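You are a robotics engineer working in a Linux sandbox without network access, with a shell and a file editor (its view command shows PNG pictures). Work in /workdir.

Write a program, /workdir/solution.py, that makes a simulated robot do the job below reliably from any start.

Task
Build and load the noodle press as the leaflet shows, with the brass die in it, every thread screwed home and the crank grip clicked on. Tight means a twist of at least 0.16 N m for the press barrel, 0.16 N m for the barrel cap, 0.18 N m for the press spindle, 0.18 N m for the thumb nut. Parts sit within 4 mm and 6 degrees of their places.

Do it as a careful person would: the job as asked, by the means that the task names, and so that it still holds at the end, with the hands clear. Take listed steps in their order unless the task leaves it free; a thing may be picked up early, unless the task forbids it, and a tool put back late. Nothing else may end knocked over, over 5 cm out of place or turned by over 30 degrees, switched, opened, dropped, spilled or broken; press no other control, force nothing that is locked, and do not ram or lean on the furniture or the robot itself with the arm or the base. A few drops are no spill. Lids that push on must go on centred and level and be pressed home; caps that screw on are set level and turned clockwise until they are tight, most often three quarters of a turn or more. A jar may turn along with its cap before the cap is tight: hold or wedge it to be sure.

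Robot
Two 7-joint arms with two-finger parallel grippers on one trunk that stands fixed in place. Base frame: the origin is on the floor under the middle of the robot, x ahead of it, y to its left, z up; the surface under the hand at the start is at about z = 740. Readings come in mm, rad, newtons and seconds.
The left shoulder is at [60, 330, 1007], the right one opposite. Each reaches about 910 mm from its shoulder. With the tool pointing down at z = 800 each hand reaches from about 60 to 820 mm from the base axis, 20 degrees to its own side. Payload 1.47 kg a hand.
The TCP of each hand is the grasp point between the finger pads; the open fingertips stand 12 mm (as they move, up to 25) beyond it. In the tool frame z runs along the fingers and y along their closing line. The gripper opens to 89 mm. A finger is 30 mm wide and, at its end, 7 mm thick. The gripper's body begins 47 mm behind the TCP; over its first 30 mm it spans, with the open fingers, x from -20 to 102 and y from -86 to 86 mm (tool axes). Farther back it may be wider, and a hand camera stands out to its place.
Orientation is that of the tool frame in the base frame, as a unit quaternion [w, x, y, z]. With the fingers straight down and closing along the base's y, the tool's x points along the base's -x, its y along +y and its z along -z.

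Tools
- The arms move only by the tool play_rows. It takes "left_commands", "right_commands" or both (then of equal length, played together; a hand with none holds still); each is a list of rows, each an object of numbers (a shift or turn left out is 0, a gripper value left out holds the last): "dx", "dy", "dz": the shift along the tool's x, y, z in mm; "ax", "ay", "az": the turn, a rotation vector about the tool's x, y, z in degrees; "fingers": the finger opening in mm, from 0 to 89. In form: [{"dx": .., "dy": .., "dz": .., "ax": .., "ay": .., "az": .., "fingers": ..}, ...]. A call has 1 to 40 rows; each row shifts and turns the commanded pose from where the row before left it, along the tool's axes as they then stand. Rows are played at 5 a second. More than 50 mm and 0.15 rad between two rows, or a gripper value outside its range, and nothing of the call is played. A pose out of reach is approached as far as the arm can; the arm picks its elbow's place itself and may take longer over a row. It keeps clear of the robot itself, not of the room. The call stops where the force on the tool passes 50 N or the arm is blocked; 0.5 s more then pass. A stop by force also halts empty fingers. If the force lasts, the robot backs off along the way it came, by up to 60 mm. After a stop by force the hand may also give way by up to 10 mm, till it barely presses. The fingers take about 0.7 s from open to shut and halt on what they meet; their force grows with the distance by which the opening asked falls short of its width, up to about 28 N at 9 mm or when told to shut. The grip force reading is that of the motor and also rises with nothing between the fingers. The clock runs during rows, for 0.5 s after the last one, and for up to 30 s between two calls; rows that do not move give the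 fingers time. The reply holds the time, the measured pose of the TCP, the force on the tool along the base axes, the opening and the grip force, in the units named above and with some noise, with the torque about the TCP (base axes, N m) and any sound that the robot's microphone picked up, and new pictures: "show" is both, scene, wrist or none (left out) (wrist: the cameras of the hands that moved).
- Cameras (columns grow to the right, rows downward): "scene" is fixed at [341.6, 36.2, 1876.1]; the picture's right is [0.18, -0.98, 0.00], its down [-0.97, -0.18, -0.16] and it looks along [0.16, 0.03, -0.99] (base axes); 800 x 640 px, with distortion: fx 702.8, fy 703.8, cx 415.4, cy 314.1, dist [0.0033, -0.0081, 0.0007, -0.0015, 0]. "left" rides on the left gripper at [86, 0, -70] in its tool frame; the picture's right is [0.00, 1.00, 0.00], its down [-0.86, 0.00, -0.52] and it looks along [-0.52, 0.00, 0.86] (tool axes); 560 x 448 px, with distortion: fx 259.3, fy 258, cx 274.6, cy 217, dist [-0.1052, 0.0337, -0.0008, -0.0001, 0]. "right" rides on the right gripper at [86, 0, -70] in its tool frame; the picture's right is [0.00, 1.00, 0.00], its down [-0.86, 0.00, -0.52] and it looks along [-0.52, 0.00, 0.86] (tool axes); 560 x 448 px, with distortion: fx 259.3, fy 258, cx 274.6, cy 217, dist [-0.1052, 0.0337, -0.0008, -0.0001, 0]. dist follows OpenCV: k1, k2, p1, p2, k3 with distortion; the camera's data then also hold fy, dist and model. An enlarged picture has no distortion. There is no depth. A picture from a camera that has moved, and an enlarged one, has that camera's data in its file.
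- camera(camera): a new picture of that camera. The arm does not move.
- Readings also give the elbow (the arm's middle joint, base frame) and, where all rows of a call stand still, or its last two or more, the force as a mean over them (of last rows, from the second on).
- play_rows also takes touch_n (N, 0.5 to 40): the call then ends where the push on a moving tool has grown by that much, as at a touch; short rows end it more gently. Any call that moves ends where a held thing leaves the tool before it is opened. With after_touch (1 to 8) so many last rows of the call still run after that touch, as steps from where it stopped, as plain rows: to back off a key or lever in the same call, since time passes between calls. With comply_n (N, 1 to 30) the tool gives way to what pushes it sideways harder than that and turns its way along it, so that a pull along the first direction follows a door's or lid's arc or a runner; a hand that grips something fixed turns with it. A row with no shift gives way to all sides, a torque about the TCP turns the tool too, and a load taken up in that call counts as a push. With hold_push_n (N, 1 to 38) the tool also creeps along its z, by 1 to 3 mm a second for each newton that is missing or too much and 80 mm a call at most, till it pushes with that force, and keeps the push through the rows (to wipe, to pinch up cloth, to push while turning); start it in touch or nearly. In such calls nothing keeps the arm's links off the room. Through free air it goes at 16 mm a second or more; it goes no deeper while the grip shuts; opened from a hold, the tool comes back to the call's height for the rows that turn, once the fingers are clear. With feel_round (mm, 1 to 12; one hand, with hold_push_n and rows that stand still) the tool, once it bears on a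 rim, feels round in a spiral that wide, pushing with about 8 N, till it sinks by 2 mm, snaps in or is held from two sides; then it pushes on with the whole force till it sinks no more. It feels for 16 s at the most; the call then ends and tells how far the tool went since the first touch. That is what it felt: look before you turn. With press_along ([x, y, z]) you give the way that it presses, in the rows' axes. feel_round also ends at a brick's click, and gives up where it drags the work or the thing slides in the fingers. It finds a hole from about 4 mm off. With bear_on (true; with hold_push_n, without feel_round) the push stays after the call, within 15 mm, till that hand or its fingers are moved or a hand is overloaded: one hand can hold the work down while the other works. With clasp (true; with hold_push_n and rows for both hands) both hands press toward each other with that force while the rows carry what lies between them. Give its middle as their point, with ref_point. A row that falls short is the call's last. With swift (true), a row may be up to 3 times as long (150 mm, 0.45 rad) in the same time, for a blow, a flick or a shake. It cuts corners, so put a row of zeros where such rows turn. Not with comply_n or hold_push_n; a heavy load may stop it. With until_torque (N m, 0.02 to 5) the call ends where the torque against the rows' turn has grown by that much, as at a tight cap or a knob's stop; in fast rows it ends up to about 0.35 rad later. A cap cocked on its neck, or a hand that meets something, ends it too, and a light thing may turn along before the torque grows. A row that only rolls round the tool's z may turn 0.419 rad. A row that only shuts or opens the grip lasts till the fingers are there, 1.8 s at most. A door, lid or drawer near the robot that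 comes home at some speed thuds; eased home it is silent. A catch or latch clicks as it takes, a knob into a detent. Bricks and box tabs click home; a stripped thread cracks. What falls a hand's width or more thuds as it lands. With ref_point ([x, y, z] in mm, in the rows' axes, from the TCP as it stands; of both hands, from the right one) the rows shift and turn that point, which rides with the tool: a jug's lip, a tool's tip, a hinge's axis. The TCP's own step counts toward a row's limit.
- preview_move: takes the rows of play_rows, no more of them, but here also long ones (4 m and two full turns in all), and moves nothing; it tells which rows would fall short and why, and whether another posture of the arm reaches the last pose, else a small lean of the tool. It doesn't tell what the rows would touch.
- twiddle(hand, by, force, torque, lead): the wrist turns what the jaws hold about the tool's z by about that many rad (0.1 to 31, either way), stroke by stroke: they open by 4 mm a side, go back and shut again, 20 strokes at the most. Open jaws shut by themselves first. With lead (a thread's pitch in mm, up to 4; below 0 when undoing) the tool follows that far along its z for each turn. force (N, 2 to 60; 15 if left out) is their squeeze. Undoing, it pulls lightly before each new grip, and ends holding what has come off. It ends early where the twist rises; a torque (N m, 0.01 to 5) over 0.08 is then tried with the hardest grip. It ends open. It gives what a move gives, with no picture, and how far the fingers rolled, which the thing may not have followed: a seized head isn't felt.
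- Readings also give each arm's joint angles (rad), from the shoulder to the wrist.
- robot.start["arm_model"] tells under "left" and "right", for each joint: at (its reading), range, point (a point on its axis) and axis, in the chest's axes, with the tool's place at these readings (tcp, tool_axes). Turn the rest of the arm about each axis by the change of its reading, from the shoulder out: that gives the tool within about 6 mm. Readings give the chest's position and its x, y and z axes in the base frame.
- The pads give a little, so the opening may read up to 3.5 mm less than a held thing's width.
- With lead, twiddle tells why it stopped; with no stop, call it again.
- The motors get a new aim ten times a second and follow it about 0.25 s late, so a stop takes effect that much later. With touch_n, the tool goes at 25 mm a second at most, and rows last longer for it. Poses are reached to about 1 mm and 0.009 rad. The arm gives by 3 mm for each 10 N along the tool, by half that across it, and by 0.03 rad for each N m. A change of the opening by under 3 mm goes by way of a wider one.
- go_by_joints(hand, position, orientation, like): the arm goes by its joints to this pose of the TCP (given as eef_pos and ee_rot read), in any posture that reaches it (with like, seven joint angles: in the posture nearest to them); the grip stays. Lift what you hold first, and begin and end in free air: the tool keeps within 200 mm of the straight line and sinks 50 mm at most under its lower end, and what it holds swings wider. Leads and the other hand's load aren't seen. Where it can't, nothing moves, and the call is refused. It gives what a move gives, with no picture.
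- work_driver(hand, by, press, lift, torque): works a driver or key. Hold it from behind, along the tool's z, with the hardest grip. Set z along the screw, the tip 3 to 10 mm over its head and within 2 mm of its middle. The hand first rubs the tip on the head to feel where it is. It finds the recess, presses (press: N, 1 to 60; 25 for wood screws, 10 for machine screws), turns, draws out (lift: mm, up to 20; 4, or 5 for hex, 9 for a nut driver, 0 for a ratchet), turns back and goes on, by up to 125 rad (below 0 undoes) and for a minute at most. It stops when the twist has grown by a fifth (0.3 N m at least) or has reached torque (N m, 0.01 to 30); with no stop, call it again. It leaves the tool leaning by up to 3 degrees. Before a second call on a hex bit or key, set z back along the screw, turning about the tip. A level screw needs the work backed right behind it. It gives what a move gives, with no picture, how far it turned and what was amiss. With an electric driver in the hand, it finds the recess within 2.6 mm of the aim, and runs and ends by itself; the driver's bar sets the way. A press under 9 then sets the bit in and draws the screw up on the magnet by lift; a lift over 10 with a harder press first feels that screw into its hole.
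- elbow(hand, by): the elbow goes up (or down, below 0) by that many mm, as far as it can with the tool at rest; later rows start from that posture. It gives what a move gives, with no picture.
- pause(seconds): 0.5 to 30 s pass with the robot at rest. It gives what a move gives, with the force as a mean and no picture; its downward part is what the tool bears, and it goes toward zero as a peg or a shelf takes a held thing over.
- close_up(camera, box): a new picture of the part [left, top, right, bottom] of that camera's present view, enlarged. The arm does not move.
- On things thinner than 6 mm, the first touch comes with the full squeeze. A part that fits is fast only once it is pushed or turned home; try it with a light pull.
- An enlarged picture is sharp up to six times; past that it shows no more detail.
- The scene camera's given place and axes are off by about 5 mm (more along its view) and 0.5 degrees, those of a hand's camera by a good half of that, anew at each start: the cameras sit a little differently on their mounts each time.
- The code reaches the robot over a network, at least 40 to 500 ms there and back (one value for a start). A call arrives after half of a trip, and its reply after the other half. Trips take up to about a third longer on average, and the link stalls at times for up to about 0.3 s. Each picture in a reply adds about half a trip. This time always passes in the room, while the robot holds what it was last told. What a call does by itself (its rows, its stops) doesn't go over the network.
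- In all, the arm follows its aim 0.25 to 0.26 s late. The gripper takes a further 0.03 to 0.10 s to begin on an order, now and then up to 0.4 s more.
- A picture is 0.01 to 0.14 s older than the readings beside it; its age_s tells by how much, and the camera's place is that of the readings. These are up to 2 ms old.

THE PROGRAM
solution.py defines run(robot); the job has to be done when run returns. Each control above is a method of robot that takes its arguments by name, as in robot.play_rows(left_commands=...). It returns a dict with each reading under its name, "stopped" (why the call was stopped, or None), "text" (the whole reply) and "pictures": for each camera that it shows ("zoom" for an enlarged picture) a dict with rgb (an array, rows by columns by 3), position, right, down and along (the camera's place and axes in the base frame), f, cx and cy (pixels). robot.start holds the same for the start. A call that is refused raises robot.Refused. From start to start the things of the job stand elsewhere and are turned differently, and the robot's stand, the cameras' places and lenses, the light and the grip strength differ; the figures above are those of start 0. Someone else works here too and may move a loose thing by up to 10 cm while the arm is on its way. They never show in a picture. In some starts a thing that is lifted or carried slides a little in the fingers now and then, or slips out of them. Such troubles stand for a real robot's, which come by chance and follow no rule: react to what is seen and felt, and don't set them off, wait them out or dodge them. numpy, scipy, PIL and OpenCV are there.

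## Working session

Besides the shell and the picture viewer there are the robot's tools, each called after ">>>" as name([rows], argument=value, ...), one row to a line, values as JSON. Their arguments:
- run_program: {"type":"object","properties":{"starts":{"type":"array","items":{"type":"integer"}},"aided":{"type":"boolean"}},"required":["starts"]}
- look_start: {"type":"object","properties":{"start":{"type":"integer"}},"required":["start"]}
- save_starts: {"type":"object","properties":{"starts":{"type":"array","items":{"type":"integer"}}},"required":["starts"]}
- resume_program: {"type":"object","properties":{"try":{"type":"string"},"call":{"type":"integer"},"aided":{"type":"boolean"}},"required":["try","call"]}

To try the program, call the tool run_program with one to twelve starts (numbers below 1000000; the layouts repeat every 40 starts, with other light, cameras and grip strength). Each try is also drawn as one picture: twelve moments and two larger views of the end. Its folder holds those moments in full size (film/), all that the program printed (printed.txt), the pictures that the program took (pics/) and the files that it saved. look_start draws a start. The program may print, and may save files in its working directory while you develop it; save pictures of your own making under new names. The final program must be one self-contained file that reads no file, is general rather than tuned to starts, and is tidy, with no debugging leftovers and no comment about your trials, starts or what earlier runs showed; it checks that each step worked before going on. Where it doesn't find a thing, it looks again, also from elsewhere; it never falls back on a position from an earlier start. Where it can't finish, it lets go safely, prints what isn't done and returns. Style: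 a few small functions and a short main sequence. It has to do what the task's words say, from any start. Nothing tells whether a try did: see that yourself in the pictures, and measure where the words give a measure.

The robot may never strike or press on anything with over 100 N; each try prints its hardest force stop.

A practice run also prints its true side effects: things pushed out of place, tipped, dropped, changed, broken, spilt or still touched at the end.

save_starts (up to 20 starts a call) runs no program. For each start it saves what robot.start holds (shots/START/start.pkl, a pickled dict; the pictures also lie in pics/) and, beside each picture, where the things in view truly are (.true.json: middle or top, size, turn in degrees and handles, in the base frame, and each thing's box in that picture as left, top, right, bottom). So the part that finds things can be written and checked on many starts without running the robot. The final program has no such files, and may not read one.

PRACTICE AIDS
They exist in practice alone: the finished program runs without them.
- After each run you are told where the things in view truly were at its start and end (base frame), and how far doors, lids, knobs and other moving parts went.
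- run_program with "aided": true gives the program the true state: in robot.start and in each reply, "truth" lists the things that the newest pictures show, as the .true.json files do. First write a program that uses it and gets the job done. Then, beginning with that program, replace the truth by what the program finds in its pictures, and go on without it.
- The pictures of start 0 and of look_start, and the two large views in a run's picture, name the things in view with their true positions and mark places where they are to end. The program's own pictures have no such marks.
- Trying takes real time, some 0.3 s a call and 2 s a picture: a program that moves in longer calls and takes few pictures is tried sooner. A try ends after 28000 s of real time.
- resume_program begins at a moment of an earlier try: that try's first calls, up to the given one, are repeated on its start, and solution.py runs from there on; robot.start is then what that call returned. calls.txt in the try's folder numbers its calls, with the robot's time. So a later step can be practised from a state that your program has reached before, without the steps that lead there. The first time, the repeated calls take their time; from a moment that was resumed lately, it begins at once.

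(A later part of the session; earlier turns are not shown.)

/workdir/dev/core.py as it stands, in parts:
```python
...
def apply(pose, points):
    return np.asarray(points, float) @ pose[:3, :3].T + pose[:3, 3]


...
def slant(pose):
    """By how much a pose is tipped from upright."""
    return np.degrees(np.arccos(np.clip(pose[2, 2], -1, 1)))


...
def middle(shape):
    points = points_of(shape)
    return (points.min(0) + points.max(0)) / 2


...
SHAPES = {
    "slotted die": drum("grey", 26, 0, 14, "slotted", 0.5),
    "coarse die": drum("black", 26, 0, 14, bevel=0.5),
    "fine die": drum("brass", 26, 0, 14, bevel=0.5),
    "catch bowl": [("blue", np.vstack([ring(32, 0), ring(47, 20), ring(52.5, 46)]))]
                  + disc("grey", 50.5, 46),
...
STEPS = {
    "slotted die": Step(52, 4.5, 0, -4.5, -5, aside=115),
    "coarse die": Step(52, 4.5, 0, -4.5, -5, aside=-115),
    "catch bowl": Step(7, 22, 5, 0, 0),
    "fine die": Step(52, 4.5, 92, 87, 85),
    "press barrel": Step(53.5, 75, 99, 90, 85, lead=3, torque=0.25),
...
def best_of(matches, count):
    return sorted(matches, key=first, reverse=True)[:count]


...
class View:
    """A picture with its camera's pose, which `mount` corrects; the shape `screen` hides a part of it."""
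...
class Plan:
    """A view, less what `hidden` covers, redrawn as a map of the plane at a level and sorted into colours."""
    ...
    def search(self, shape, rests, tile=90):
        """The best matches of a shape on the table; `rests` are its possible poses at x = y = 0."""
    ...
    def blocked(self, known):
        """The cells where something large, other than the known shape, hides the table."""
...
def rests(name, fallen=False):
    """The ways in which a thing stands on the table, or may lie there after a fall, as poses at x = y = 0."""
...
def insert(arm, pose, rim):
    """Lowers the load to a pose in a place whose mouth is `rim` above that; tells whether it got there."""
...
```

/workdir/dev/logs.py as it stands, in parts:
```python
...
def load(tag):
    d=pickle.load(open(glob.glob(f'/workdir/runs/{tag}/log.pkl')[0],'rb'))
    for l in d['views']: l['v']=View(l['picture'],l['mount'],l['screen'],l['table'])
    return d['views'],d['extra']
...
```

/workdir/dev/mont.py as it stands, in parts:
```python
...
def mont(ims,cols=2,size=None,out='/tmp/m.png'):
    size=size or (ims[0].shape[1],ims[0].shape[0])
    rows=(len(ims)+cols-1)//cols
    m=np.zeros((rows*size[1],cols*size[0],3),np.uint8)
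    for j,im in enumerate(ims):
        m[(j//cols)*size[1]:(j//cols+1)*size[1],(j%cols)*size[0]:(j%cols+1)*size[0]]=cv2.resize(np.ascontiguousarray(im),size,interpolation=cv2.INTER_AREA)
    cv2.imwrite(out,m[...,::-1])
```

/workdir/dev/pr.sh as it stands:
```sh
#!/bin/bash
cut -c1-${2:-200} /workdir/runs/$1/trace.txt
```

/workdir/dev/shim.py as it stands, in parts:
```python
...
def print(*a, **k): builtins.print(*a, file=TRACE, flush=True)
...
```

```bash
cd /workdir; ls runs/026_start42 runs | tail -12; bash dev/pr.sh 026_start42 210 | head -230
```

```text
024_start2
026_start42

runs/026_start42:
calls.txt
film
film.png
log.pkl
pics
printed.txt
solution.py
trace.txt
calibrated left [564.5  99.1 760. ] saucer says [565. 100.] offset [-7.5  1.   0. ]
calibrated right [563.7  99.9 760. ] saucer says [565. 100.] offset [-8.4  1.8  0. ]
take t89 r126 #37 slotted die
 see#14 t114 take slotted die q0.52 mid[681.  451.3 747. ] yaw0 change[-0.6 -0.4] T[681, 452, 747] yaw48 tilt0 z[740, 754]
  took left [681. 451. 796.  15.   0.   0.] 51.2
 see#15 t129 check_load slotted die q0.49 mid[565.2 213.3 892.6] yaw90 change[-0.5] T[565, 213, 893] yaw123 tilt0 z[886, 900]
insert t129 r188 #59 left [565. 214. 913.  90.   0.   0.]
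   [65 t140] play_ro touch_n=4 [564.9, 214.1, 782.8] F [0.4, 0.5, -0.4] 51.2 stopped in row 10 (left hand): TOUCH; the commanded pose now lies on the row's line, as far along as t
  inserted True [564.9 214.5 756. ] aim [564.9 214.1 755.5]
 see#16 t150 is_home slotted die q0.60 mid[564.7 213.9 762. ] yaw-0 change[-0.2 -0.2] T[565, 215, 762] yaw123 tilt0 z[755, 769]
take t150 r223 #72 coarse die
 see#18 t176 take coarse die q0.40 mid[447.7 208.3 747. ] yaw0 change[-1.4 -0.8] T[448, 208, 747] yaw-26 tilt0 z[740, 754]
  took right [446. 208. 799.  15.  15.   0.] 51.6
 see#19 t195 check_load coarse die q0.62 mid[563.9 -15.4 892.6] yaw75 change[-1.4] T[564, -15, 894] yaw34 tilt0 z[887, 901]
insert t195 r291 #99 right [563. -16. 916.  75.  15.   0.]
  inserted True [564.4 -14.6 755.6] aim [563.7 -15.1 755.5]
 see#20 t215 is_home coarse die q0.51 mid[563.9 -14.9 762. ] yaw0 change[0.2 0.3] T[565, -15, 762] yaw34 tilt0 z[755, 769]
take t215 r327 #113 catch bowl
 see#22 t225 take catch bowl q0.43 mid[412.7  19.9 763. ] yaw0 change[-1.1  0.5] T[413, 20, 763] yaw165 tilt0 z[740, 786]
  took right [376.  57. 833.  45.   0. -13.] 7.6
 see#23 t243 check_load catch bowl q0.46 mid[458.2 100.6 844.6] yaw-0 change[-0.2] T[459, 100, 845] yaw-151 tilt1 z[821, 868]
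   [142 t258] play_ro touch_n=4 [487.5, 100.1, 806.9] F [0.1, -0.7, -0.2] 7.6 stopped in row 13 (right hand): TOUCH; the commanded pose now lies on the row's line, as far along as 
push_bowl t263 r408 #145
   [151 t279] play_ro touch_n=2.5 [494.4, 100.8, 806.8] F [-0.4, 0.5, -0.8] 0.0 stopped in row 5 (right hand): TOUCH; the commanded pose now lies on the row's line, as far along as t
 see#24 t286 is_home catch bowl q0.38 mid[564.9  97.1 783. ] yaw0 change[ 1.2 -2.8] T[566, 98, 783] yaw-147 tilt0 z[760, 806]
take t286 r443 #156 fine die
 see#26 t308 take fine die q0.53 mid[803.  311.6 747. ] yaw0 change[-0.3 -0.4] T[803, 312, 747] yaw-118 tilt0 z[740, 754]
  took left [802. 312. 799.  -0.  15.   0.] 51.7
 see#27 t326 check_load fine die q0.49 mid[564.9  99.1 883.1] yaw-30 change[-0.7] T[564, 99, 883] yaw-152 tilt0 z[876, 890]
insert t326 r504 #180 left [563. 100. 908. -30.  15.   0.]
  inserted True [564.9  99.7 846.9] aim [564.5  99.1 847. ]
 see#28 t338 is_home fine die q0.49 mid[564.9  99.1 852. ] yaw-0 change[0.3 0.1] T[564, 100, 852] yaw-153 tilt0 z[845, 859]
take t338 r531 #189 thumb nut
 see#30 t354 take thumb nut q0.42 mid[840.5  74.9 747.5] yaw0 change[-0.2 -0.4] T[841, 75, 747] yaw118 tilt0 z[740, 755]
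  took left [836.  78. 803. -30.  30.   0.] 29.2
set_down t369 r581 #209 left [836.  78. 803. -30.  30.   0.]
   [213 t380] play_ro touch_n=4 [365.7, 3.8, 772.6] F [-0.7, 0.2, 0.3] 29.2 stopped in row 13 (left hand): TOUCH; the commanded pose now lies on the row's line, as far along as t
take t384 r617 #217 press barrel
 see#32 t399 take press barrel q0.50 mid[670.1 272.4 792.5] yaw0 change[-0.3  0.5] T[669, 273, 792] yaw-137 tilt0 z[740, 845]
  took left [670. 272. 886.   0.   0.   0.] 53.1
 see#33 t415 check_load press barrel q0.45 mid[564.8  99.4 953.3] yaw-30 change[-0.5] T[565, 99, 954] yaw-167 tilt0 z[901, 1006]
insert t415 r675 #236 left [564.  99. 998. -30.  -0.   0.]
   [242 t425] play_ro touch_n=4 [565.4, 99.8, 948.0] F [-0.1, -0.3, -2.6] 53.1 stopped in row 12 (left hand): TOUCH; the commanded pose now lies on the row's line, as far along as t
  inserted True [565.2  99.8 850.5] aim [564.5  99.1 850. ]
screw t427 r693 #244 press barrel
   [246 t465] twiddle by=21.707963267948966 [564.8, 99.8, 944.4] F [-0.2, 0.1, -0.6] 67.4 fingers rolled: 8.762 | strokes: 5 | stopped: the twist at the wrist rose to the torque asked for
 see#34 t474 is_home press barrel q0.58 mid[564.9  99.1 897.5] yaw-0 change[0.4 0. ] T[565, 100, 898] yaw17 tilt0 z[845, 950]
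take t474 r779 #251 rice dough
 see#36 t496 take rice dough q0.39 mid[ 704.5 -296.5  769. ] yaw0 change[ 1.  -0.9] T[705, -296, 769] yaw23 tilt0 z[740, 798]
  took right [ 703. -296.  844.   -0.   15.    0.] 44.3
 see#37 t520 check_load rice dough q0.45 mid[563.6  99.2 996.1] yaw45 change[-0.6] T[564, 99, 997] yaw68 tilt0 z[968, 1026]
insert t520 r847 #280 right [ 562.   99. 1037.   45.   15.    0.]
  inserted True [563.9  98.4 908.9] aim [563.7  99.9 912. ]
 see#38 t545 is_home rice dough q0.22 mid[565.2  99.8 888. ] yaw0 change[ 1.5 -0. ] T[566, 101, 888] yaw69 tilt0 z[859, 917]
!! the rice dough does not sit right
Trying again, because the rice dough does not sit right.
recover t545 r880 #295
look_for t552 r906 #298 rice dough
 see#40 t574 is_home rice dough q0.21 mid[565.5 100.  888. ] yaw-0 change[1.  0.9] T[566, 101, 888] yaw69 tilt0 z[859, 917]
 locate#44 t608 rice dough q0.32 from[1011. -320.  762.] mid[ 990.1 -304.4  795.1] slant92 (7s) T[566, 101, 888] yaw69 tilt0 z[859, 917]
 locate#47 t646 rice dough q0.25 from[966. 190. 762.] mid[964.9 173.8 789.8] slant118 (8s) T[566, 101, 888] yaw69 tilt0 z[859, 917]
 locate#50 t674 rice dough q0.28 from[565.  99. 888.] mid[570.6  95.3 935.6] slant88 (7s) T[566, 101, 888] yaw69 tilt0 z[859, 917]
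 locate#53 t710 rice dough q0.27 from[552. 219. 797.] mid[571.9 209.4 759.2] slant103 (9s) T[566, 101, 888] yaw69 tilt0 z[859, 917]
 locate#56 t738 rice dough q0.34 from[657. 136. 785.] mid[672.6 136.8 738.4] slant94 (9s) T[566, 101, 888] yaw69 tilt0 z[859, 917]
 locate#60 t776 rice dough q0.27 from[206. 465. 762.] mid[212.1 464.2 737.9] slant95 (8s) T[566, 101, 888] yaw69 tilt0 z[859, 917]
 locate#63 t806 rice dough q0.26 from[205. 229. 762.] mid[212.4 205.6 738.8] slant78 (8s) T[566, 101, 888] yaw69 tilt0 z[859, 917]
 locate#66 t834 rice dough q0.21 from[205. 199. 762.] mid[211.9 186.2 738.2] slant97 (8s) T[566, 101, 888] yaw69 tilt0 z[859, 917]
 locate#69 t872 rice dough q0.31 from[524. 242. 789.] mid[571.4 209.  761. ] slant113 (6s) T[566, 101, 888] yaw69 tilt0 z[859, 917]
   [405 t894] play_ro [186.1, -405.8, 1001.5] F [0.1, -0.2, -0.1] 88.8 right hand out of reach, approached as far as the arm can: row 5 (row 5: the arm would meet the robot's body; short by 8.0 mm and 0.0 rad)
!! the right arm was stopped: out of reach
Trying again, because the right arm was stopped: out of reach.
recover t895 r1449 #406
look_for t898 r1473 #409 rice dough
 see#72 t922 is_home rice dough q0.22 mid[563.2  97.8 888. ] yaw-0 change[-1.3 -1.2] T[566, 101, 888] yaw69 tilt0 z[859, 917]
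 locate#76 t957 rice dough q0.31 from[1011. -320.  762.] mid[ 990.1 -302.3  795.8] slant93 (10s) T[566, 101, 888] yaw69 tilt0 z[859, 917]
 locate#79 t1000 rice dough q0.22 from[966. 190. 762.] mid[938.  212.8 785.4] slant97 (9s) T[566, 101, 888] yaw69 tilt0 z[859, 917]
 locate#82 t1030 rice dough q0.31 from[914. 569. 762.] mid[907.7 557.9 748. ] slant91 (8s) T[566, 101, 888] yaw69 tilt0 z[859, 917]
 locate#85 t1058 rice dough q0.38 from[565.  99. 888.] mid[562.9  96.9 930. ] slant157 (9s) T[566, 101, 888] yaw69 tilt0 z[859, 917]
 locate#88 t1099 rice dough q0.27 from[553. 219. 797.] mid[570.1 213.3 765.2] slant98 (8s) T[566, 101, 888] yaw69 tilt0 z[859, 917]
 locate#91 t1127 rice dough q0.34 from[654. 145. 778.] mid[672.6 136.7 738.3] slant94 (7s) T[566, 101, 888] yaw69 tilt0 z[859, 917]
 locate#95 t1162 rice dough q0.27 from[206. 468. 762.] mid[212.3 467.6 738.6] slant96 (7s) T[566, 101, 888] yaw69 tilt0 z[859, 917]
 locate#98 t1192 rice dough q0.24 from[206. 254. 762.] mid[212.1 232.7 742.6] slant96 (8s) T[566, 101, 888] yaw69 tilt0 z[859, 917]
 locate#101 t1230 rice dough q0.28 from[541. 238. 782.] mid[573.3 207.7 766. ] slant108 (6s) T[566, 101, 888] yaw69 tilt0 z[859, 917]
 locate#105 t1265 rice dough q0.20 from[ 499. -556.  762.] mid[ 533.2 -548.1  740.4] slant91 (7s) T[566, 101, 888] yaw69 tilt0 z[859, 917]
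   [532 t1291] play_ro [205.6, -303.6, 993.3] F [-0.1, 0.1, 0.0] 88.8 right hand out of reach, approached as far as the arm can: row 14 (row 14: the arm would meet the robot's body; short by 2.0 mm and 0.052 ra
!! the right arm was stopped: out of reach
Trying again, because the right arm was stopped: out of reach.
recover t1292 r2092 #533
look_for t1299 r2120 #536 rice dough
 see#109 t1322 is_home rice dough q0.21 mid[565.6  99.8 888. ] yaw-0 change[1.1 0.8] T[566, 101, 888] yaw69 tilt0 z[859, 917]
 locate#113 t1357 rice dough q0.31 from[1011. -320.  762.] mid[ 990.1 -305.2  794.7] slant91 (8s) T[566, 101, 888] yaw69 tilt0 z[859, 917]
 locate#116 t1396 rice dough q0.25 from[966. 190. 762.] mid[971.3 175.4 781.7] slant69 (6s) T[566, 101, 888] yaw69 tilt0 z[859, 917]
 locate#119 t1423 rice dough q0.37 from[565.  99. 888.] mid[563.   95.2 930.5] slant154 (7s) T[566, 101, 888] yaw69 tilt0 z[859, 917]
 locate#122 t1456 rice dough q0.26 from[553. 219. 797.] mid[556.3 218.2 767.9] slant92 (7s) T[566, 101, 888] yaw69 tilt0 z[859, 917]
 locate#125 t1484 rice dough q0.34 from[657. 136. 785.] mid[672.7 136.6 738.5] slant88 (6s) T[566, 101, 888] yaw69 tilt0 z[859, 917]
 locate#129 t1516 rice dough q0.28 from[208. 469. 762.] mid[212.1 471.7 738.8] slant95 (7s) T[566, 101, 888] yaw69 tilt0 z[859, 917]
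 locate#132 t1546 rice dough q0.21 from[206. 232. 762.] mid[212.5 212.1 738.4] slant103 (7s) T[566, 101, 888] yaw69 tilt0 z[859, 917]
 locate#135 t1583 rice dough q0.32 from[524. 242. 789.] mid[570.5 207.7 762.5] slant114 (6s) T[566, 101, 888] yaw69 tilt0 z[859, 917]
 locate#139 t1618 rice dough q0.24 from[ 206. -232.  762.] mid[ 210.6 -214.6  741.7] slant87 (8s) T[566, 101, 888] yaw69 tilt0 z[859, 917]
 locate#142 t1647 rice dough q0.28 from[ 206. -382.  762.] mid[ 210.3 -357.9  738.5] slant94 (5s) T[566, 101, 888] yaw69 tilt0 z[859, 917]
 locate#145 t1672 rice dough q0.23 from[ 492. -556.  762.] mid[ 529.7 -548.3  739.7] slant90 (6s) T[566, 101, 888] yaw69 tilt0 z[859, 917]
 locate#150 t1763 rice dough q0.28 from[1014. -374.  762.] mid[ 992.7 -375.3  767.8] slant91 (8s) T[566, 101, 888] yaw69 tilt0 z[859, 917]
 locate#155 t1852 rice dough q0.25 from[557.  25. 866.] mid[573.8  44.1 878.5] slant149 (5s) T[566, 101, 888] yaw69 tilt0 z[859, 917]
 locate#158 t1876 rice dough q0.23 from[542.  50. 842.] mid[564.5  64.8 822.5] slant97 (4s) T[566, 101, 888] yaw69 tilt0 z[859, 917]
!! the rice dough is nowhere to be seen
Trying again, because the rice dough is nowhere to be seen.
recover t1876 r3146 #709
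look_for t1886 r3174 #712 rice dough
 see#160 t1903 is_home rice dough q0.21 mid[563.8  99.3 888. ] yaw-0 change[-0.7  0.2] T[566, 101, 888] yaw69 tilt0 z[859, 917]
 locate#164 t1934 rice dough q0.30 from[1011. -320.  762.] mid[ 990.6 -308.6  793.2] slant93 (7s) T[566, 101, 888] yaw69 tilt0 z[859, 917]
 locate#167 t1972 rice dough q0.25 from[966. 190. 762.] mid[961.5 177.5 776.6] slant71 (7s) T[566, 101, 888] yaw69 tilt0 z[859, 917]
 locate#170 t2000 rice dough q0.38 from[565.  99. 888.] mid[564.9 101.4 929.4] slant159 (6s) T[566, 101, 888] yaw69 tilt0 z[859, 917]
 locate#173 t2032 rice dough q0.27 from[553. 219. 797.] mid[574.5 208.7 764. ] slant99 (7s) T[566, 101, 888] yaw69 tilt0 z[859, 917]
 locate#176 t2059 rice dough q0.35 from[657. 138. 785.] mid[673.  136.7 738.8] slant92 (6s) T[566, 101, 888] yaw69 tilt0 z[859, 917]
 locate#180 t2094 rice dough q0.24 from[211. 535. 762.] mid[211.6 546.1 735.5] slant90 (5s) T[566, 101, 888] yaw69 tilt0 z[859, 917]
 locate#183 t2129 rice dough q0.29 from[524. 243. 789.] mid[571.7 208.7 763.4] slant115 (6s) T[566, 101, 888] yaw69 tilt0 z[859, 917]
 locate#187 t2161 rice dough q0.28 from[ 205. -381.  762.] mid[ 210.5 -359.5  739.2] slant99 (7s) T[566, 101, 888] yaw69 tilt0 z[859, 917]
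 locate#190 t2188 rice dough q0.23 from[ 519. -556.  762.] mid[ 535.  -548.5  738.8] slant90 (7s) T[566, 101, 888] yaw69 tilt0 z[859, 917]
 locate#193 t2214 rice dough q0.25 from[ 205. -322.  762.] mid[ 210.4 -317.6  737.2] slant95 (8s) T[566, 101, 888] yaw69 tilt0 z[859, 917]
 locate#198 t2310 rice dough q0.27 from[1015. -374.  762.] mid[ 991.1 -376.7  768.2] slant90 (8s) T[566, 101, 888] yaw69 tilt0 z[859, 917]
 locate#201 t2338 rice dough q0.21 from[ 479. -539.  762.] mid[ 458.3 -564.7  788.9] slant90 (9s) T[566, 101, 888] yaw69 tilt0 z[859, 917]
 locate#206 t2432 rice dough q0.25 from[558.  25. 866.] mid[554.7  46.3 840.2] slant104 (8s) T[566, 101, 888] yaw69 tilt0 z[859, 917]
!! the rice dough is nowhere to be seen
Trying again, because the rice dough is nowhere to be seen.
recover t2432 r4232 #875
look_for t2445 r4278 #878 rice dough
 see#208 t2466 is_home rice dough q0.21 mid[563.6  99.3 888. ] yaw-0 change[-1.   0.2] T[566, 101, 888] yaw69 tilt0 z[859, 917]
 locate#212 t2500 rice dough q0.30 from[1011. -320.  762.] mid[ 990.3 -305.8  794.6] slant88 (9s) T[566, 101, 888] yaw69 tilt0 z[859, 917]
 locate#215 t2540 rice dough q0.24 from[966. 190. 762.] mid[964.3 176.9 779. ] slant69 (9s) T[566, 101, 888] yaw69 tilt0 z[859, 917]
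 locate#218 t2569 rice dough q0.38 from[565.  99. 888.] mid[564.8 101.  929.1] slant164 (9s) T[566, 101, 888] yaw69 tilt0 z[859, 917]
 locate#221 t2609 rice dough q0.26 from[552. 219. 797.] mid[556.4 217.6 767.9] slant91 (7s) T[566, 101, 888] yaw69 tilt0 z[859, 917]
 locate#224 t2637 rice dough q0.33 from[657. 136. 785.] mid[672.8 136.8 738.5] slant93 (8s) T[566, 101, 888] yaw69 tilt0 z[859, 917]
 locate#228 t2672 rice dough q0.30 from[211. 472. 762.] mid[212.5 478.6 740.4] slant96 (6s) T[566, 101, 888] yaw69 tilt0 z[859, 917]
 locate#231 t2702 rice dough q0.22 from[208. 236. 762.] mid[211.7 225.4 739.2] slant88 (8s) T[566, 101, 888] yaw69 tilt0 z[859, 917]
 locate#234 t2740 rice dough q0.36 from[545. 107. 918.] mid[566.5 102.4 931.6] slant159 (9s) T[566, 101, 888] yaw69 tilt0 z[859, 917]
 locate#238 t2779 rice dough q0.24 from[ 495. -556.  762.] mid[ 528.7 -548.9  738.9] slant91 (7s) T[566, 101, 888] yaw69 tilt0 z[859, 917]
   [985 t2794] play_ro [193.9, -407.6, 983.4] F [0.5, -0.2, -0.2] 88.8 right hand out of reach, approached as far as the arm can: row 29 (row 29: the arm would meet the robot's body; short by 8.0 mm and 0.087 r
!! the right arm was stopped: out of reach
Traceback (most recent call last):
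  File "solution.py", line 1597, in drive
    try: main(bench)
         ~~~~^^^^^^^
  File "solution.py", line 1493, in job
    persist(bench, fit, name)
    ~~~~~~~^^^^^^^^^^^^^^^^^^
  File "solution.py", line 1466, in persist
    recover(bench)
    ~~~~~~~^^^^^^^
  File "solution.py", line 1569, in g
    r = f(*a, **k)
  File "solution.py", line 1458, in recover
    look_for(bench, bench.busy)
    ~~~~~~~~^^^^^^^^^^^^^^^^^^^
  File "solution.py", line 1569, in g
    r = f(*a, **k)
  File "solution.py", line 1431, in look_for
    bench.poses[name] = pose = bench.find(name, home)
                               ~~~~~~~~~~^^^^^^^^^^^^
  File "solution.py", line 940, in find
    quality, pose = self.inspect(name, pose)
                    ~~~~~~~~~~~~^^^^^^^^^^^^
  File "solution.py", line 919, in inspect
    self.face(arm, place, (-30, 0, 150), turn)
    ~~~~~~~~~^^^^^^^^^^^^^^^^^^^^^^^^^^^^^^^^^
  File "solution.py", line 852, in face
    self.travel(arm, stance)
    ~~~~~~~~~~~^^^^^^^^^^^^^
  File "solution.py", line 838, in travel
    arm.move(*way)
    ~~~~~~~~^^^^^^
  File "solution.py", line 604, in move
    if self.play(rows[start:start + 40], **options):
       ~~~~~~~~~^^^^^^^^^^^^^^^^^^^^^^^^^^^^^^^^^^^
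  File "solution.py", line 593, in play
    raise Trouble(f"the {self.side} arm was stopped: {why}")
<run_path>.Trouble: the right arm was stopped: out of reach

JOINTS [  -3.    -2.    -3.     0.8   -2.1    0.3   -2.4 -576.4] [  3.1   1.4   2.9   2.8   1.1   2.8   2.6 616.8]
END Trouble('the right arm was stopped: out of reach') t2795 r5077 events 6 BAD piston[ -86 -333 -177]t0 cap[ 109   37 -198]t0 spindle[ 138 -140 -202]t0 (6) crank yaw 67.0
```

```bash
cd /workdir; ls runs/026_start42/pics | wc -l; ls runs/026_start42/pics | grep png | sed -n 25,50p | tr '\n' ' '; cat dev/mont.py; cat dev/logs.py; head -c 1500 runs/026_start42/calls.txt
```

```text
482
1017_zoom.png 1020_zoom.png 1023_zoom.png 1027_zoom.png 1030_zoom.png 1033_zoom.png 1038_right.png 1042_zoom.png 1045_zoom.png 1048_zoom.png 1052_scene.png 106_zoom.png 121_zoom.png 137_zoom.png 141_right.png 147_zoom.png 161_zoom.png 185_zoom.png 192_left.png 198_zoom.png 211_zoom.png 221_zoom.png 225_left.png 230_zoom.png 256_left.png 260_zoom.png import sys,pickle,numpy as np,cv2
def mont(ims,cols=2,size=None,out='/tmp/m.png'):
    size=size or (ims[0].shape[1],ims[0].shape[0])
    rows=(len(ims)+cols-1)//cols
    m=np.zeros((rows*size[1],cols*size[0],3),np.uint8)
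    for j,im in enumerate(ims):
        m[(j//cols)*size[1]:(j//cols+1)*size[1],(j%cols)*size[0]:(j%cols+1)*size[0]]=cv2.resize(np.ascontiguousarray(im),size,interpolation=cv2.INTER_AREA)
    cv2.imwrite(out,m[...,::-1])
from core import *
import pickle,glob
from mont import mont
np.set_printoptions(precision=2,suppress=True,linewidth=200)
def load(tag):
    d=pickle.load(open(glob.glob(f'/workdir/runs/{tag}/log.pkl')[0],'rb'))
    for l in d['views']: l['v']=View(l['picture'],l['mount'],l['screen'],l['table'])
    return d['views'],d['extra']
def draw(v,shapes,z=1,im=None,col=(255,0,255)):
    if im is None:
        im=v.picture['rgb'].copy(); im[v.covered]//=2
        im=cv2.resize(im,None,fx=z,fy=z,interpolation=cv2.INTER_CUBIC)
    for sh in shapes:
        p,n,*_=v.edges(sh)
        for u in (v.pixels(p)+.5)*z-.5: cv2.circle(im,tuple(np.int32(u*16)),10,col,-1,cv2.LINE_AA,4)
    return im
1 3.6 s go_by_joints
2 8.1 s play_rows
3 11.6 s go_by_joints
4 16.1 s play_rows
5 16.2 s camera
6 41.6 s play_rows
7 42.4 s play_rows
8 42.6 s camera
9 46.0 s play_rows
10 46.8 s play_rows
11 47.0 s camera
12 50.2 s play_rows
13 51.1 s play_rows
14 51.2 s camera
15 54.4 s play_rows
16 55.3 s play_rows
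17 55.4 s camera
18 59.0 s play_rows
19 59.9 s play_rows
20 60.0 s camera
21 62.0 s play_rows
22 66.1 s play_rows
23 70.6 s play_rows
24 71.4 s play_rows
25 71.5 s camera
26 74.9 s play_rows
27 75.8 s play_rows
28 75.9 s camera
29 79.2 s play_rows
30 80.0 s play_rows
31 80.2 s camera
32 83.5 s play_rows
33 84.3 s play_rows
34 84.4 s camera
35 87.8 s play_rows
36 88.7 s play_rows
37 88.8 s camera
38 92.0 s play_rows
39 93.0 s play_rows
40 101.7 s play_rows
41 102.8 s play_rows
42 107.0 s play_rows
43 107.9 s play_rows
44 108.0 s camera
45 110.4 s play_rows
46 111.5 s play_rows
47 112.5 s play_rows
48 113.5 s play_rows
49 113.7 s close_up
50 115.0 s play_rows
51 117.3 s play_rows
52 118.3 s play_rows
53 119.4 s play_rows
54 121.2 s play_rows
55 122.6 s play_rows
56 123.7 s play_rows
57 128.2 s play_rows
58 129.2 s play_rows
59 129.3 s close_up
60 133.0 s play_rows
61 134.0 s play_rows
62 135.1 s play_rows
63 136.2 s play_rows
64 137.2 s play_rows
65 139.8 s play_rows
66 140.6 s play_rows
67 141.7 s play_rows
68 143.1 s play_rows
69 144.4 s play_rows
70 148.8 s play_rows
71 149.8 s play_rows
72 149.9 s close_up
73 154.1 s play_rows
74 155.9 s play_rows
75 160.7 s play_rows
76 166.2
```

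```bash
cd /workdir; ls runs/026_start42/pics | grep png | sort -n | sed -n 1,50p | tr '\n' ' '; python - <<'E'
import sys; sys.path.insert(0,'dev')
from mont import mont
import cv2,glob,os
fs=sorted([f for f in glob.glob('runs/026_start42/pics/*zoom.png')],key=lambda f:int(os.path.basename(f).split('_')[0]))
sel=[fs[i] for i in (2,5,8,11,15,17,18,19)]
print(sel)
mont([cv2.imread(f)[...,::-1] for f in sel],cols=4,size=(448,358))
E
```

```text
000_left.png 000_right.png 000_scene.png 007_scene.png 011_left.png 015_left.png 018_left.png 022_left.png 026_left.png 033_right.png 036_right.png 040_right.png 044_right.png 047_right.png 057_left.png 062_zoom.png 075_zoom.png 090_zoom.png 098_right.png 106_zoom.png 121_zoom.png 137_zoom.png 141_right.png 147_zoom.png 161_zoom.png 185_zoom.png 192_left.png 198_zoom.png 211_zoom.png 221_zoom.png 225_left.png 230_zoom.png 256_left.png 260_zoom.png 272_zoom.png 288_zoom.png 294_right.png 301_zoom.png 319_zoom.png 334_zoom.png 338_scene.png 341_zoom.png 344_scene.png 348_zoom.png 351_zoom.png 354_zoom.png 361_zoom.png 364_zoom.png 367_zoom.png 372_zoom.png ['runs/026_start42/pics/090_zoom.png', 'runs/026_start42/pics/137_zoom.png', 'runs/026_start42/pics/185_zoom.png', 'runs/026_start42/pics/221_zoom.png', 'runs/026_start42/pics/288_zoom.png', 'runs/026_start42/pics/319_zoom.png', 'runs/026_start42/pics/334_zoom.png', 'runs/026_start42/pics/341_zoom.png']
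```

View /tmp/m.png

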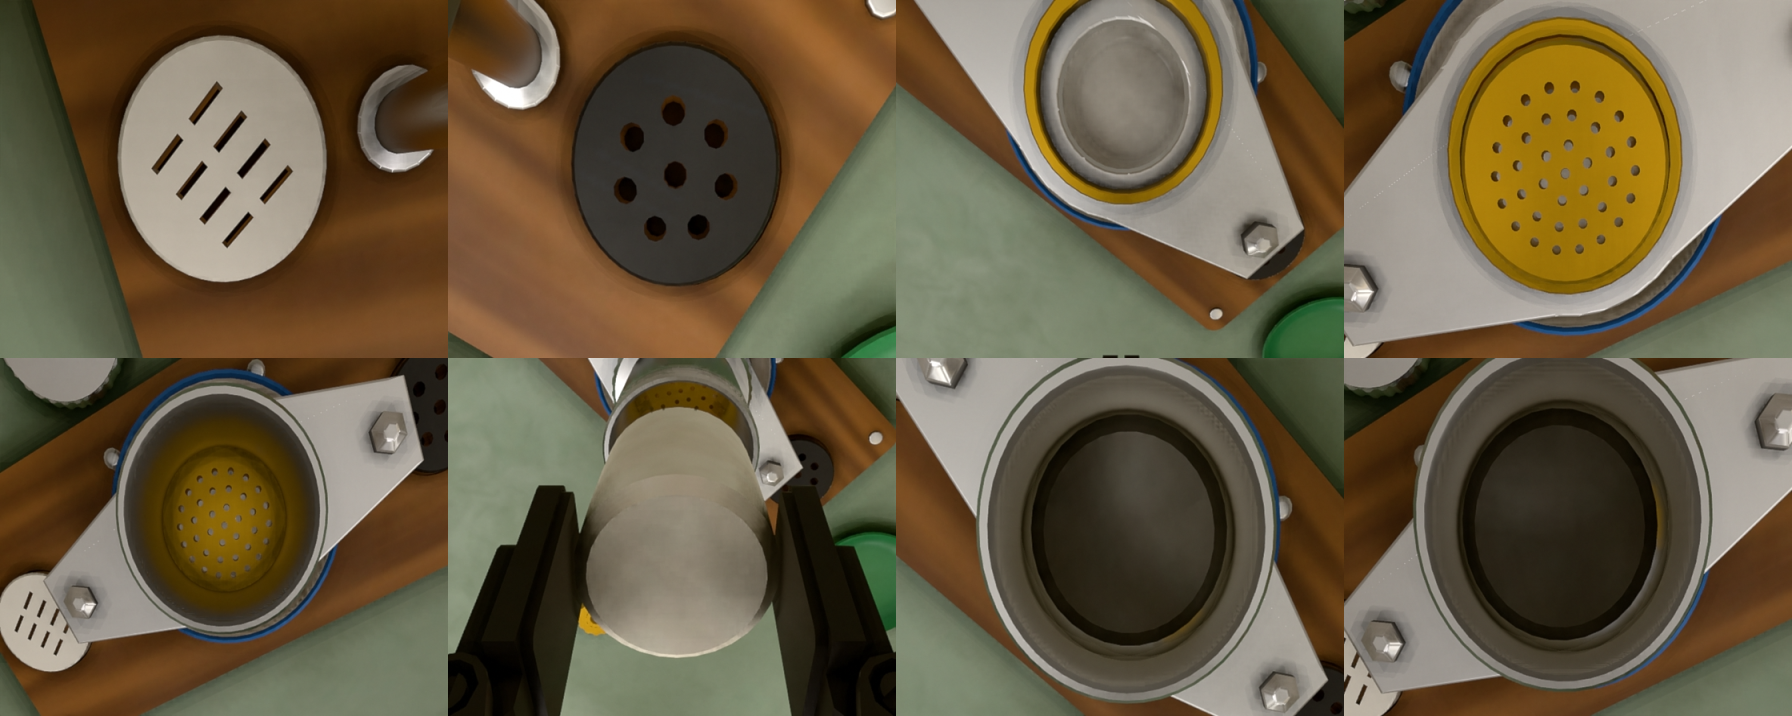

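```bash
cd /workdir; cat runs/026_start42/pics/338_scene.json | head -c 600; echo; cat dev/data.py | head -60; cat dev/tdet2.py
```

```text
{"position": [122.8, 336.5, 2243.8], "right": [-0.4022, -0.9156, 0.0], "down": [-0.8706, 0.3824, -0.3096], "along": [0.2835, -0.1245, -0.9509], "f": 881.0, "cx": 415.4, "cy": 314.1, "fy": 882.3, "dist": [0.0033, -0.0081, 0.0007, -0.0015, 0], "model": "radial", "age_s": 0.098}
import pickle,json,glob,numpy as np
def shots(s):
    d=pickle.load(open(f'/workdir/shots/{s}/start.pkl','rb'))
    out={}
    for cam,p in d['pictures'].items():
        t=json.load(open(glob.glob(f'/workdir/shots/{s}/pics/*{cam}.true.json')[0]))
        T=[v for v in t.values() if isinstance(v,list)][0]
        out[cam]=(p,{x['name']:x for x in T})
    return d,out
def layout(s):
    d,o=shots(s); T={}
    for c in o: T.update(o[c][1])
    return T
"""detection on all overview pictures of logs + start pictures: good/bad scores"""
import sys,time,core
from logs import *
from data import *
def rests(name):
    yaws = {"stand": (-8, 0, 8), "rack": range(0, 360, 15), "press crank": range(0, 360, 15)}.get(name, (0,))
    return [resting(SHAPES[name],frame(yaw=yaw),(0, 0, TABLE)) for yaw in yaws]
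def pics():
    for t in (1,2,5,6,7,8,9,10):
        V,_=load(f'022_start{t}'); ls=[l for l in V if 'overviews' in l['by'] and l['picture']['rgb'].shape[1]==800]
        for l in ls[:1]+ls[1:][-1:]: yield f'L{t}',l['v'],l['truth']
    for s in (0,3,4,11,12,13,14,15,16,17,18,19):
        d,o=shots(s); yield f'S{s}',View(o['scene'][0]),layout(s)
TN={'saucer':'dough saucer','rack':'spindle rack'}
names=[n for n in SHAPES if n not in IN_RACK] if len(sys.argv)<2 else sys.argv[1:]
res={}
for tag,v,L in pics():
    t0=time.time(); plan=Plan(v)
    for n in names:
        sh=SHAPES[n]; t=L.get(TN.get(n,n))
        if n=='rack':
            sh=sh+[p for k in IN_RACK for p in moved(SHAPES[k],IN_RACK[k]) if p[1][:,2].max()>30]
            if 'press spindle' in L and 'crank grip' in L: t=dict(centre=(np.array(L['press spindle']['centre'])+L['crank grip']['centre'])/2,foot_top_z=[740])
        if n=='stand' and 'dough saucer' in L: t=dict(centre=np.array(L['dough saucer']['centre'])+[25,230,0],foot_top_z=[740])
        if t is None or t['foot_top_z'][0]>745: res.setdefault(n,[]).append((tag,-.011,0,'')); continue
        f=plan.search(sh,rests(n))
        c=np.array(t['centre'][:2]); pos=lambda P: apply(P,middle(sh))[:2]
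        good=max([a for a,P in f if length(pos(P)-c)<22]+[0])
        bad=max([(a,tuple(pos(P).round())) for a,P in f if length(pos(P)-c)>=35]+[(0,(0,0))])
        who=min(L,key=lambda k:length(np.array(L[k]['centre'][:2])-bad[1])); who=who if length(np.array(L[who]['centre'][:2])-bad[1])<45 else '?'
        res.setdefault(n,[]).append((tag,good,bad[0],who))
print(' '*16,' '.join(f'{r[0]:>3}' for r in res[names[0]]))
for n,v in res.items():
    print(f'{n:13}good',' '.join(f'{int(r[1]*99):2d} ' for r in v)); print(' '*13+'bad ',' '.join(f'{int(r[2]*99):2d}'+(' ?'[r[3]=='?']) for r in v))
```

View /workdir/runs/026_start42/pics/344_scene.png

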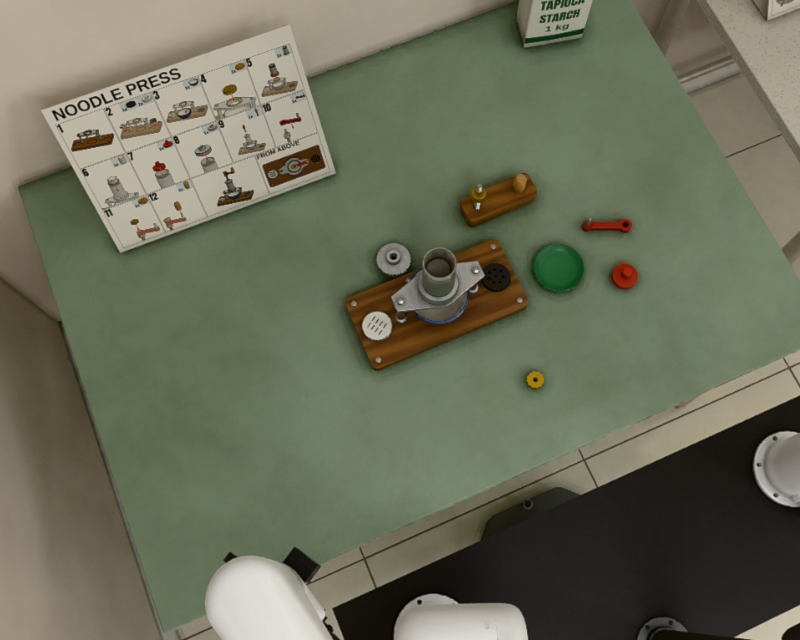

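```bash
cd /workdir/dev; cat >> data.py <<'E'
def pic(path):
    import cv2
    p=json.load(open(path.replace('.png','.json'))); p['rgb']=cv2.imread(path)[...,::-1].copy(); return p
E
cat > /tmp/t1.py <<'E'
import sys; sys.path.insert(0,'/workdir/dev')
from logs import *
from data import *
import time
p=pic('/workdir/runs/026_start42/pics/344_scene.png'); v=View(p); v.pose[:3,3]+=(-8.4,1.8,0)
plan=Plan(v)
for n in STEPS:
    t=time.time()
    f=best_of(plan.search(SHAPES[n],rests(n,True)),6)
    print(n,[(round(s,2),*apply(P,middle(SHAPES[n]))[:2].round().astype(int).tolist(),round(slant(P))) for s,P in f],round(time.time()-t))
cv2.imwrite('/tmp/m.png',np.hstack([plan.layers['table']*255,plan.blocked([])*255 if 0 else plan.layers['ground']*255]))
E
OMP_NUM_THREADS=1 python /tmp/t1.py
```

```text
slotted die [(0.85, 569, 214, 180), (0.84, 569, 215, 180), (0.66, 899, 174, 90), (0.57, 899, 174, 90), (0.56, 218, -376, 90), (0.55, 994, -415, 90)] 10
coarse die [(0.65, 566, -18, 0), (0.51, 246, 476, 90), (0.51, 246, 476, 90), (0.48, 246, 478, 90), (0.39, 554, -12, 90), (0.29, 635, 63, 0)] 3
catch bowl [(0.4, 564, 96, 0), (0.31, 579, 205, 0), (0.27, 532, 209, 0), (0.23, 553, 43, 90)] 2
fine die [(0.36, 374, 6, 0), (0.35, 372, 7, 0), (0.29, 718, -56, 90), (0.29, 359, 0, 90), (0.28, 367, 13, 90), (0.28, 718, -56, 90)] 2
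press barrel [(0.56, 601, 81, 0), (0.46, 896, 217, 95), (0.46, 903, 551, 95), (0.46, 643, 155, 180), (0.46, 966, 196, 95), (0.45, 646, 148, 180)] 21
rice dough [(0.67, 560, 217, 180), (0.66, 561, 216, 180), (0.57, 663, 134, 180), (0.5, 623, 68, 90), (0.48, 624, 75, 180), (0.44, 1011, -320, 90)] 12
press piston [(0.8, 474, -235, 0), (0.79, 476, -235, 0), (0.7, 467, -235, 128), (0.69, 467, -235, 128), (0.41, 573, -269, 90), (0.38, 566, -237, 128)] 3
barrel cap [(0.76, 671, 138, 0), (0.67, 624, 68, 180), (0.65, 626, 68, 148), (0.63, 566, 222, 148), (0.61, 560, 218, 148), (0.5, 209, -369, 90)] 25
press spindle [(0.54, 704, -44, 0), (0.51, 356, 16, 0), (0.51, 356, 16, 0), (0.5, 356, 15, 0), (0.5, 356, 15, 0), (0.36, 719, -53, 180)] 3
press crank [(0.63, 576, -249, 0), (0.62, 576, -250, 0), (0.4, 562, -246, 100), (0.32, 552, -252, 100), (0.32, 926, 181, 100), (0.26, 1029, 169, 100)] 8
thumb nut [(0.84, 367, 1, 0), (0.82, 366, 1, 0), (0.5, 365, 2, 90), (0.38, 732, -63, 0), (0.38, 732, -63, 0), (0.35, 731, -59, 90)] 2
crank grip [(0.63, 715, -138, 0), (0.62, 715, -138, 0), (0.61, 715, -137, 0), (0.61, 715, -137, 0), (0.27, 513, -39, 90), (0.22, 564, -27, 90)] 2
```

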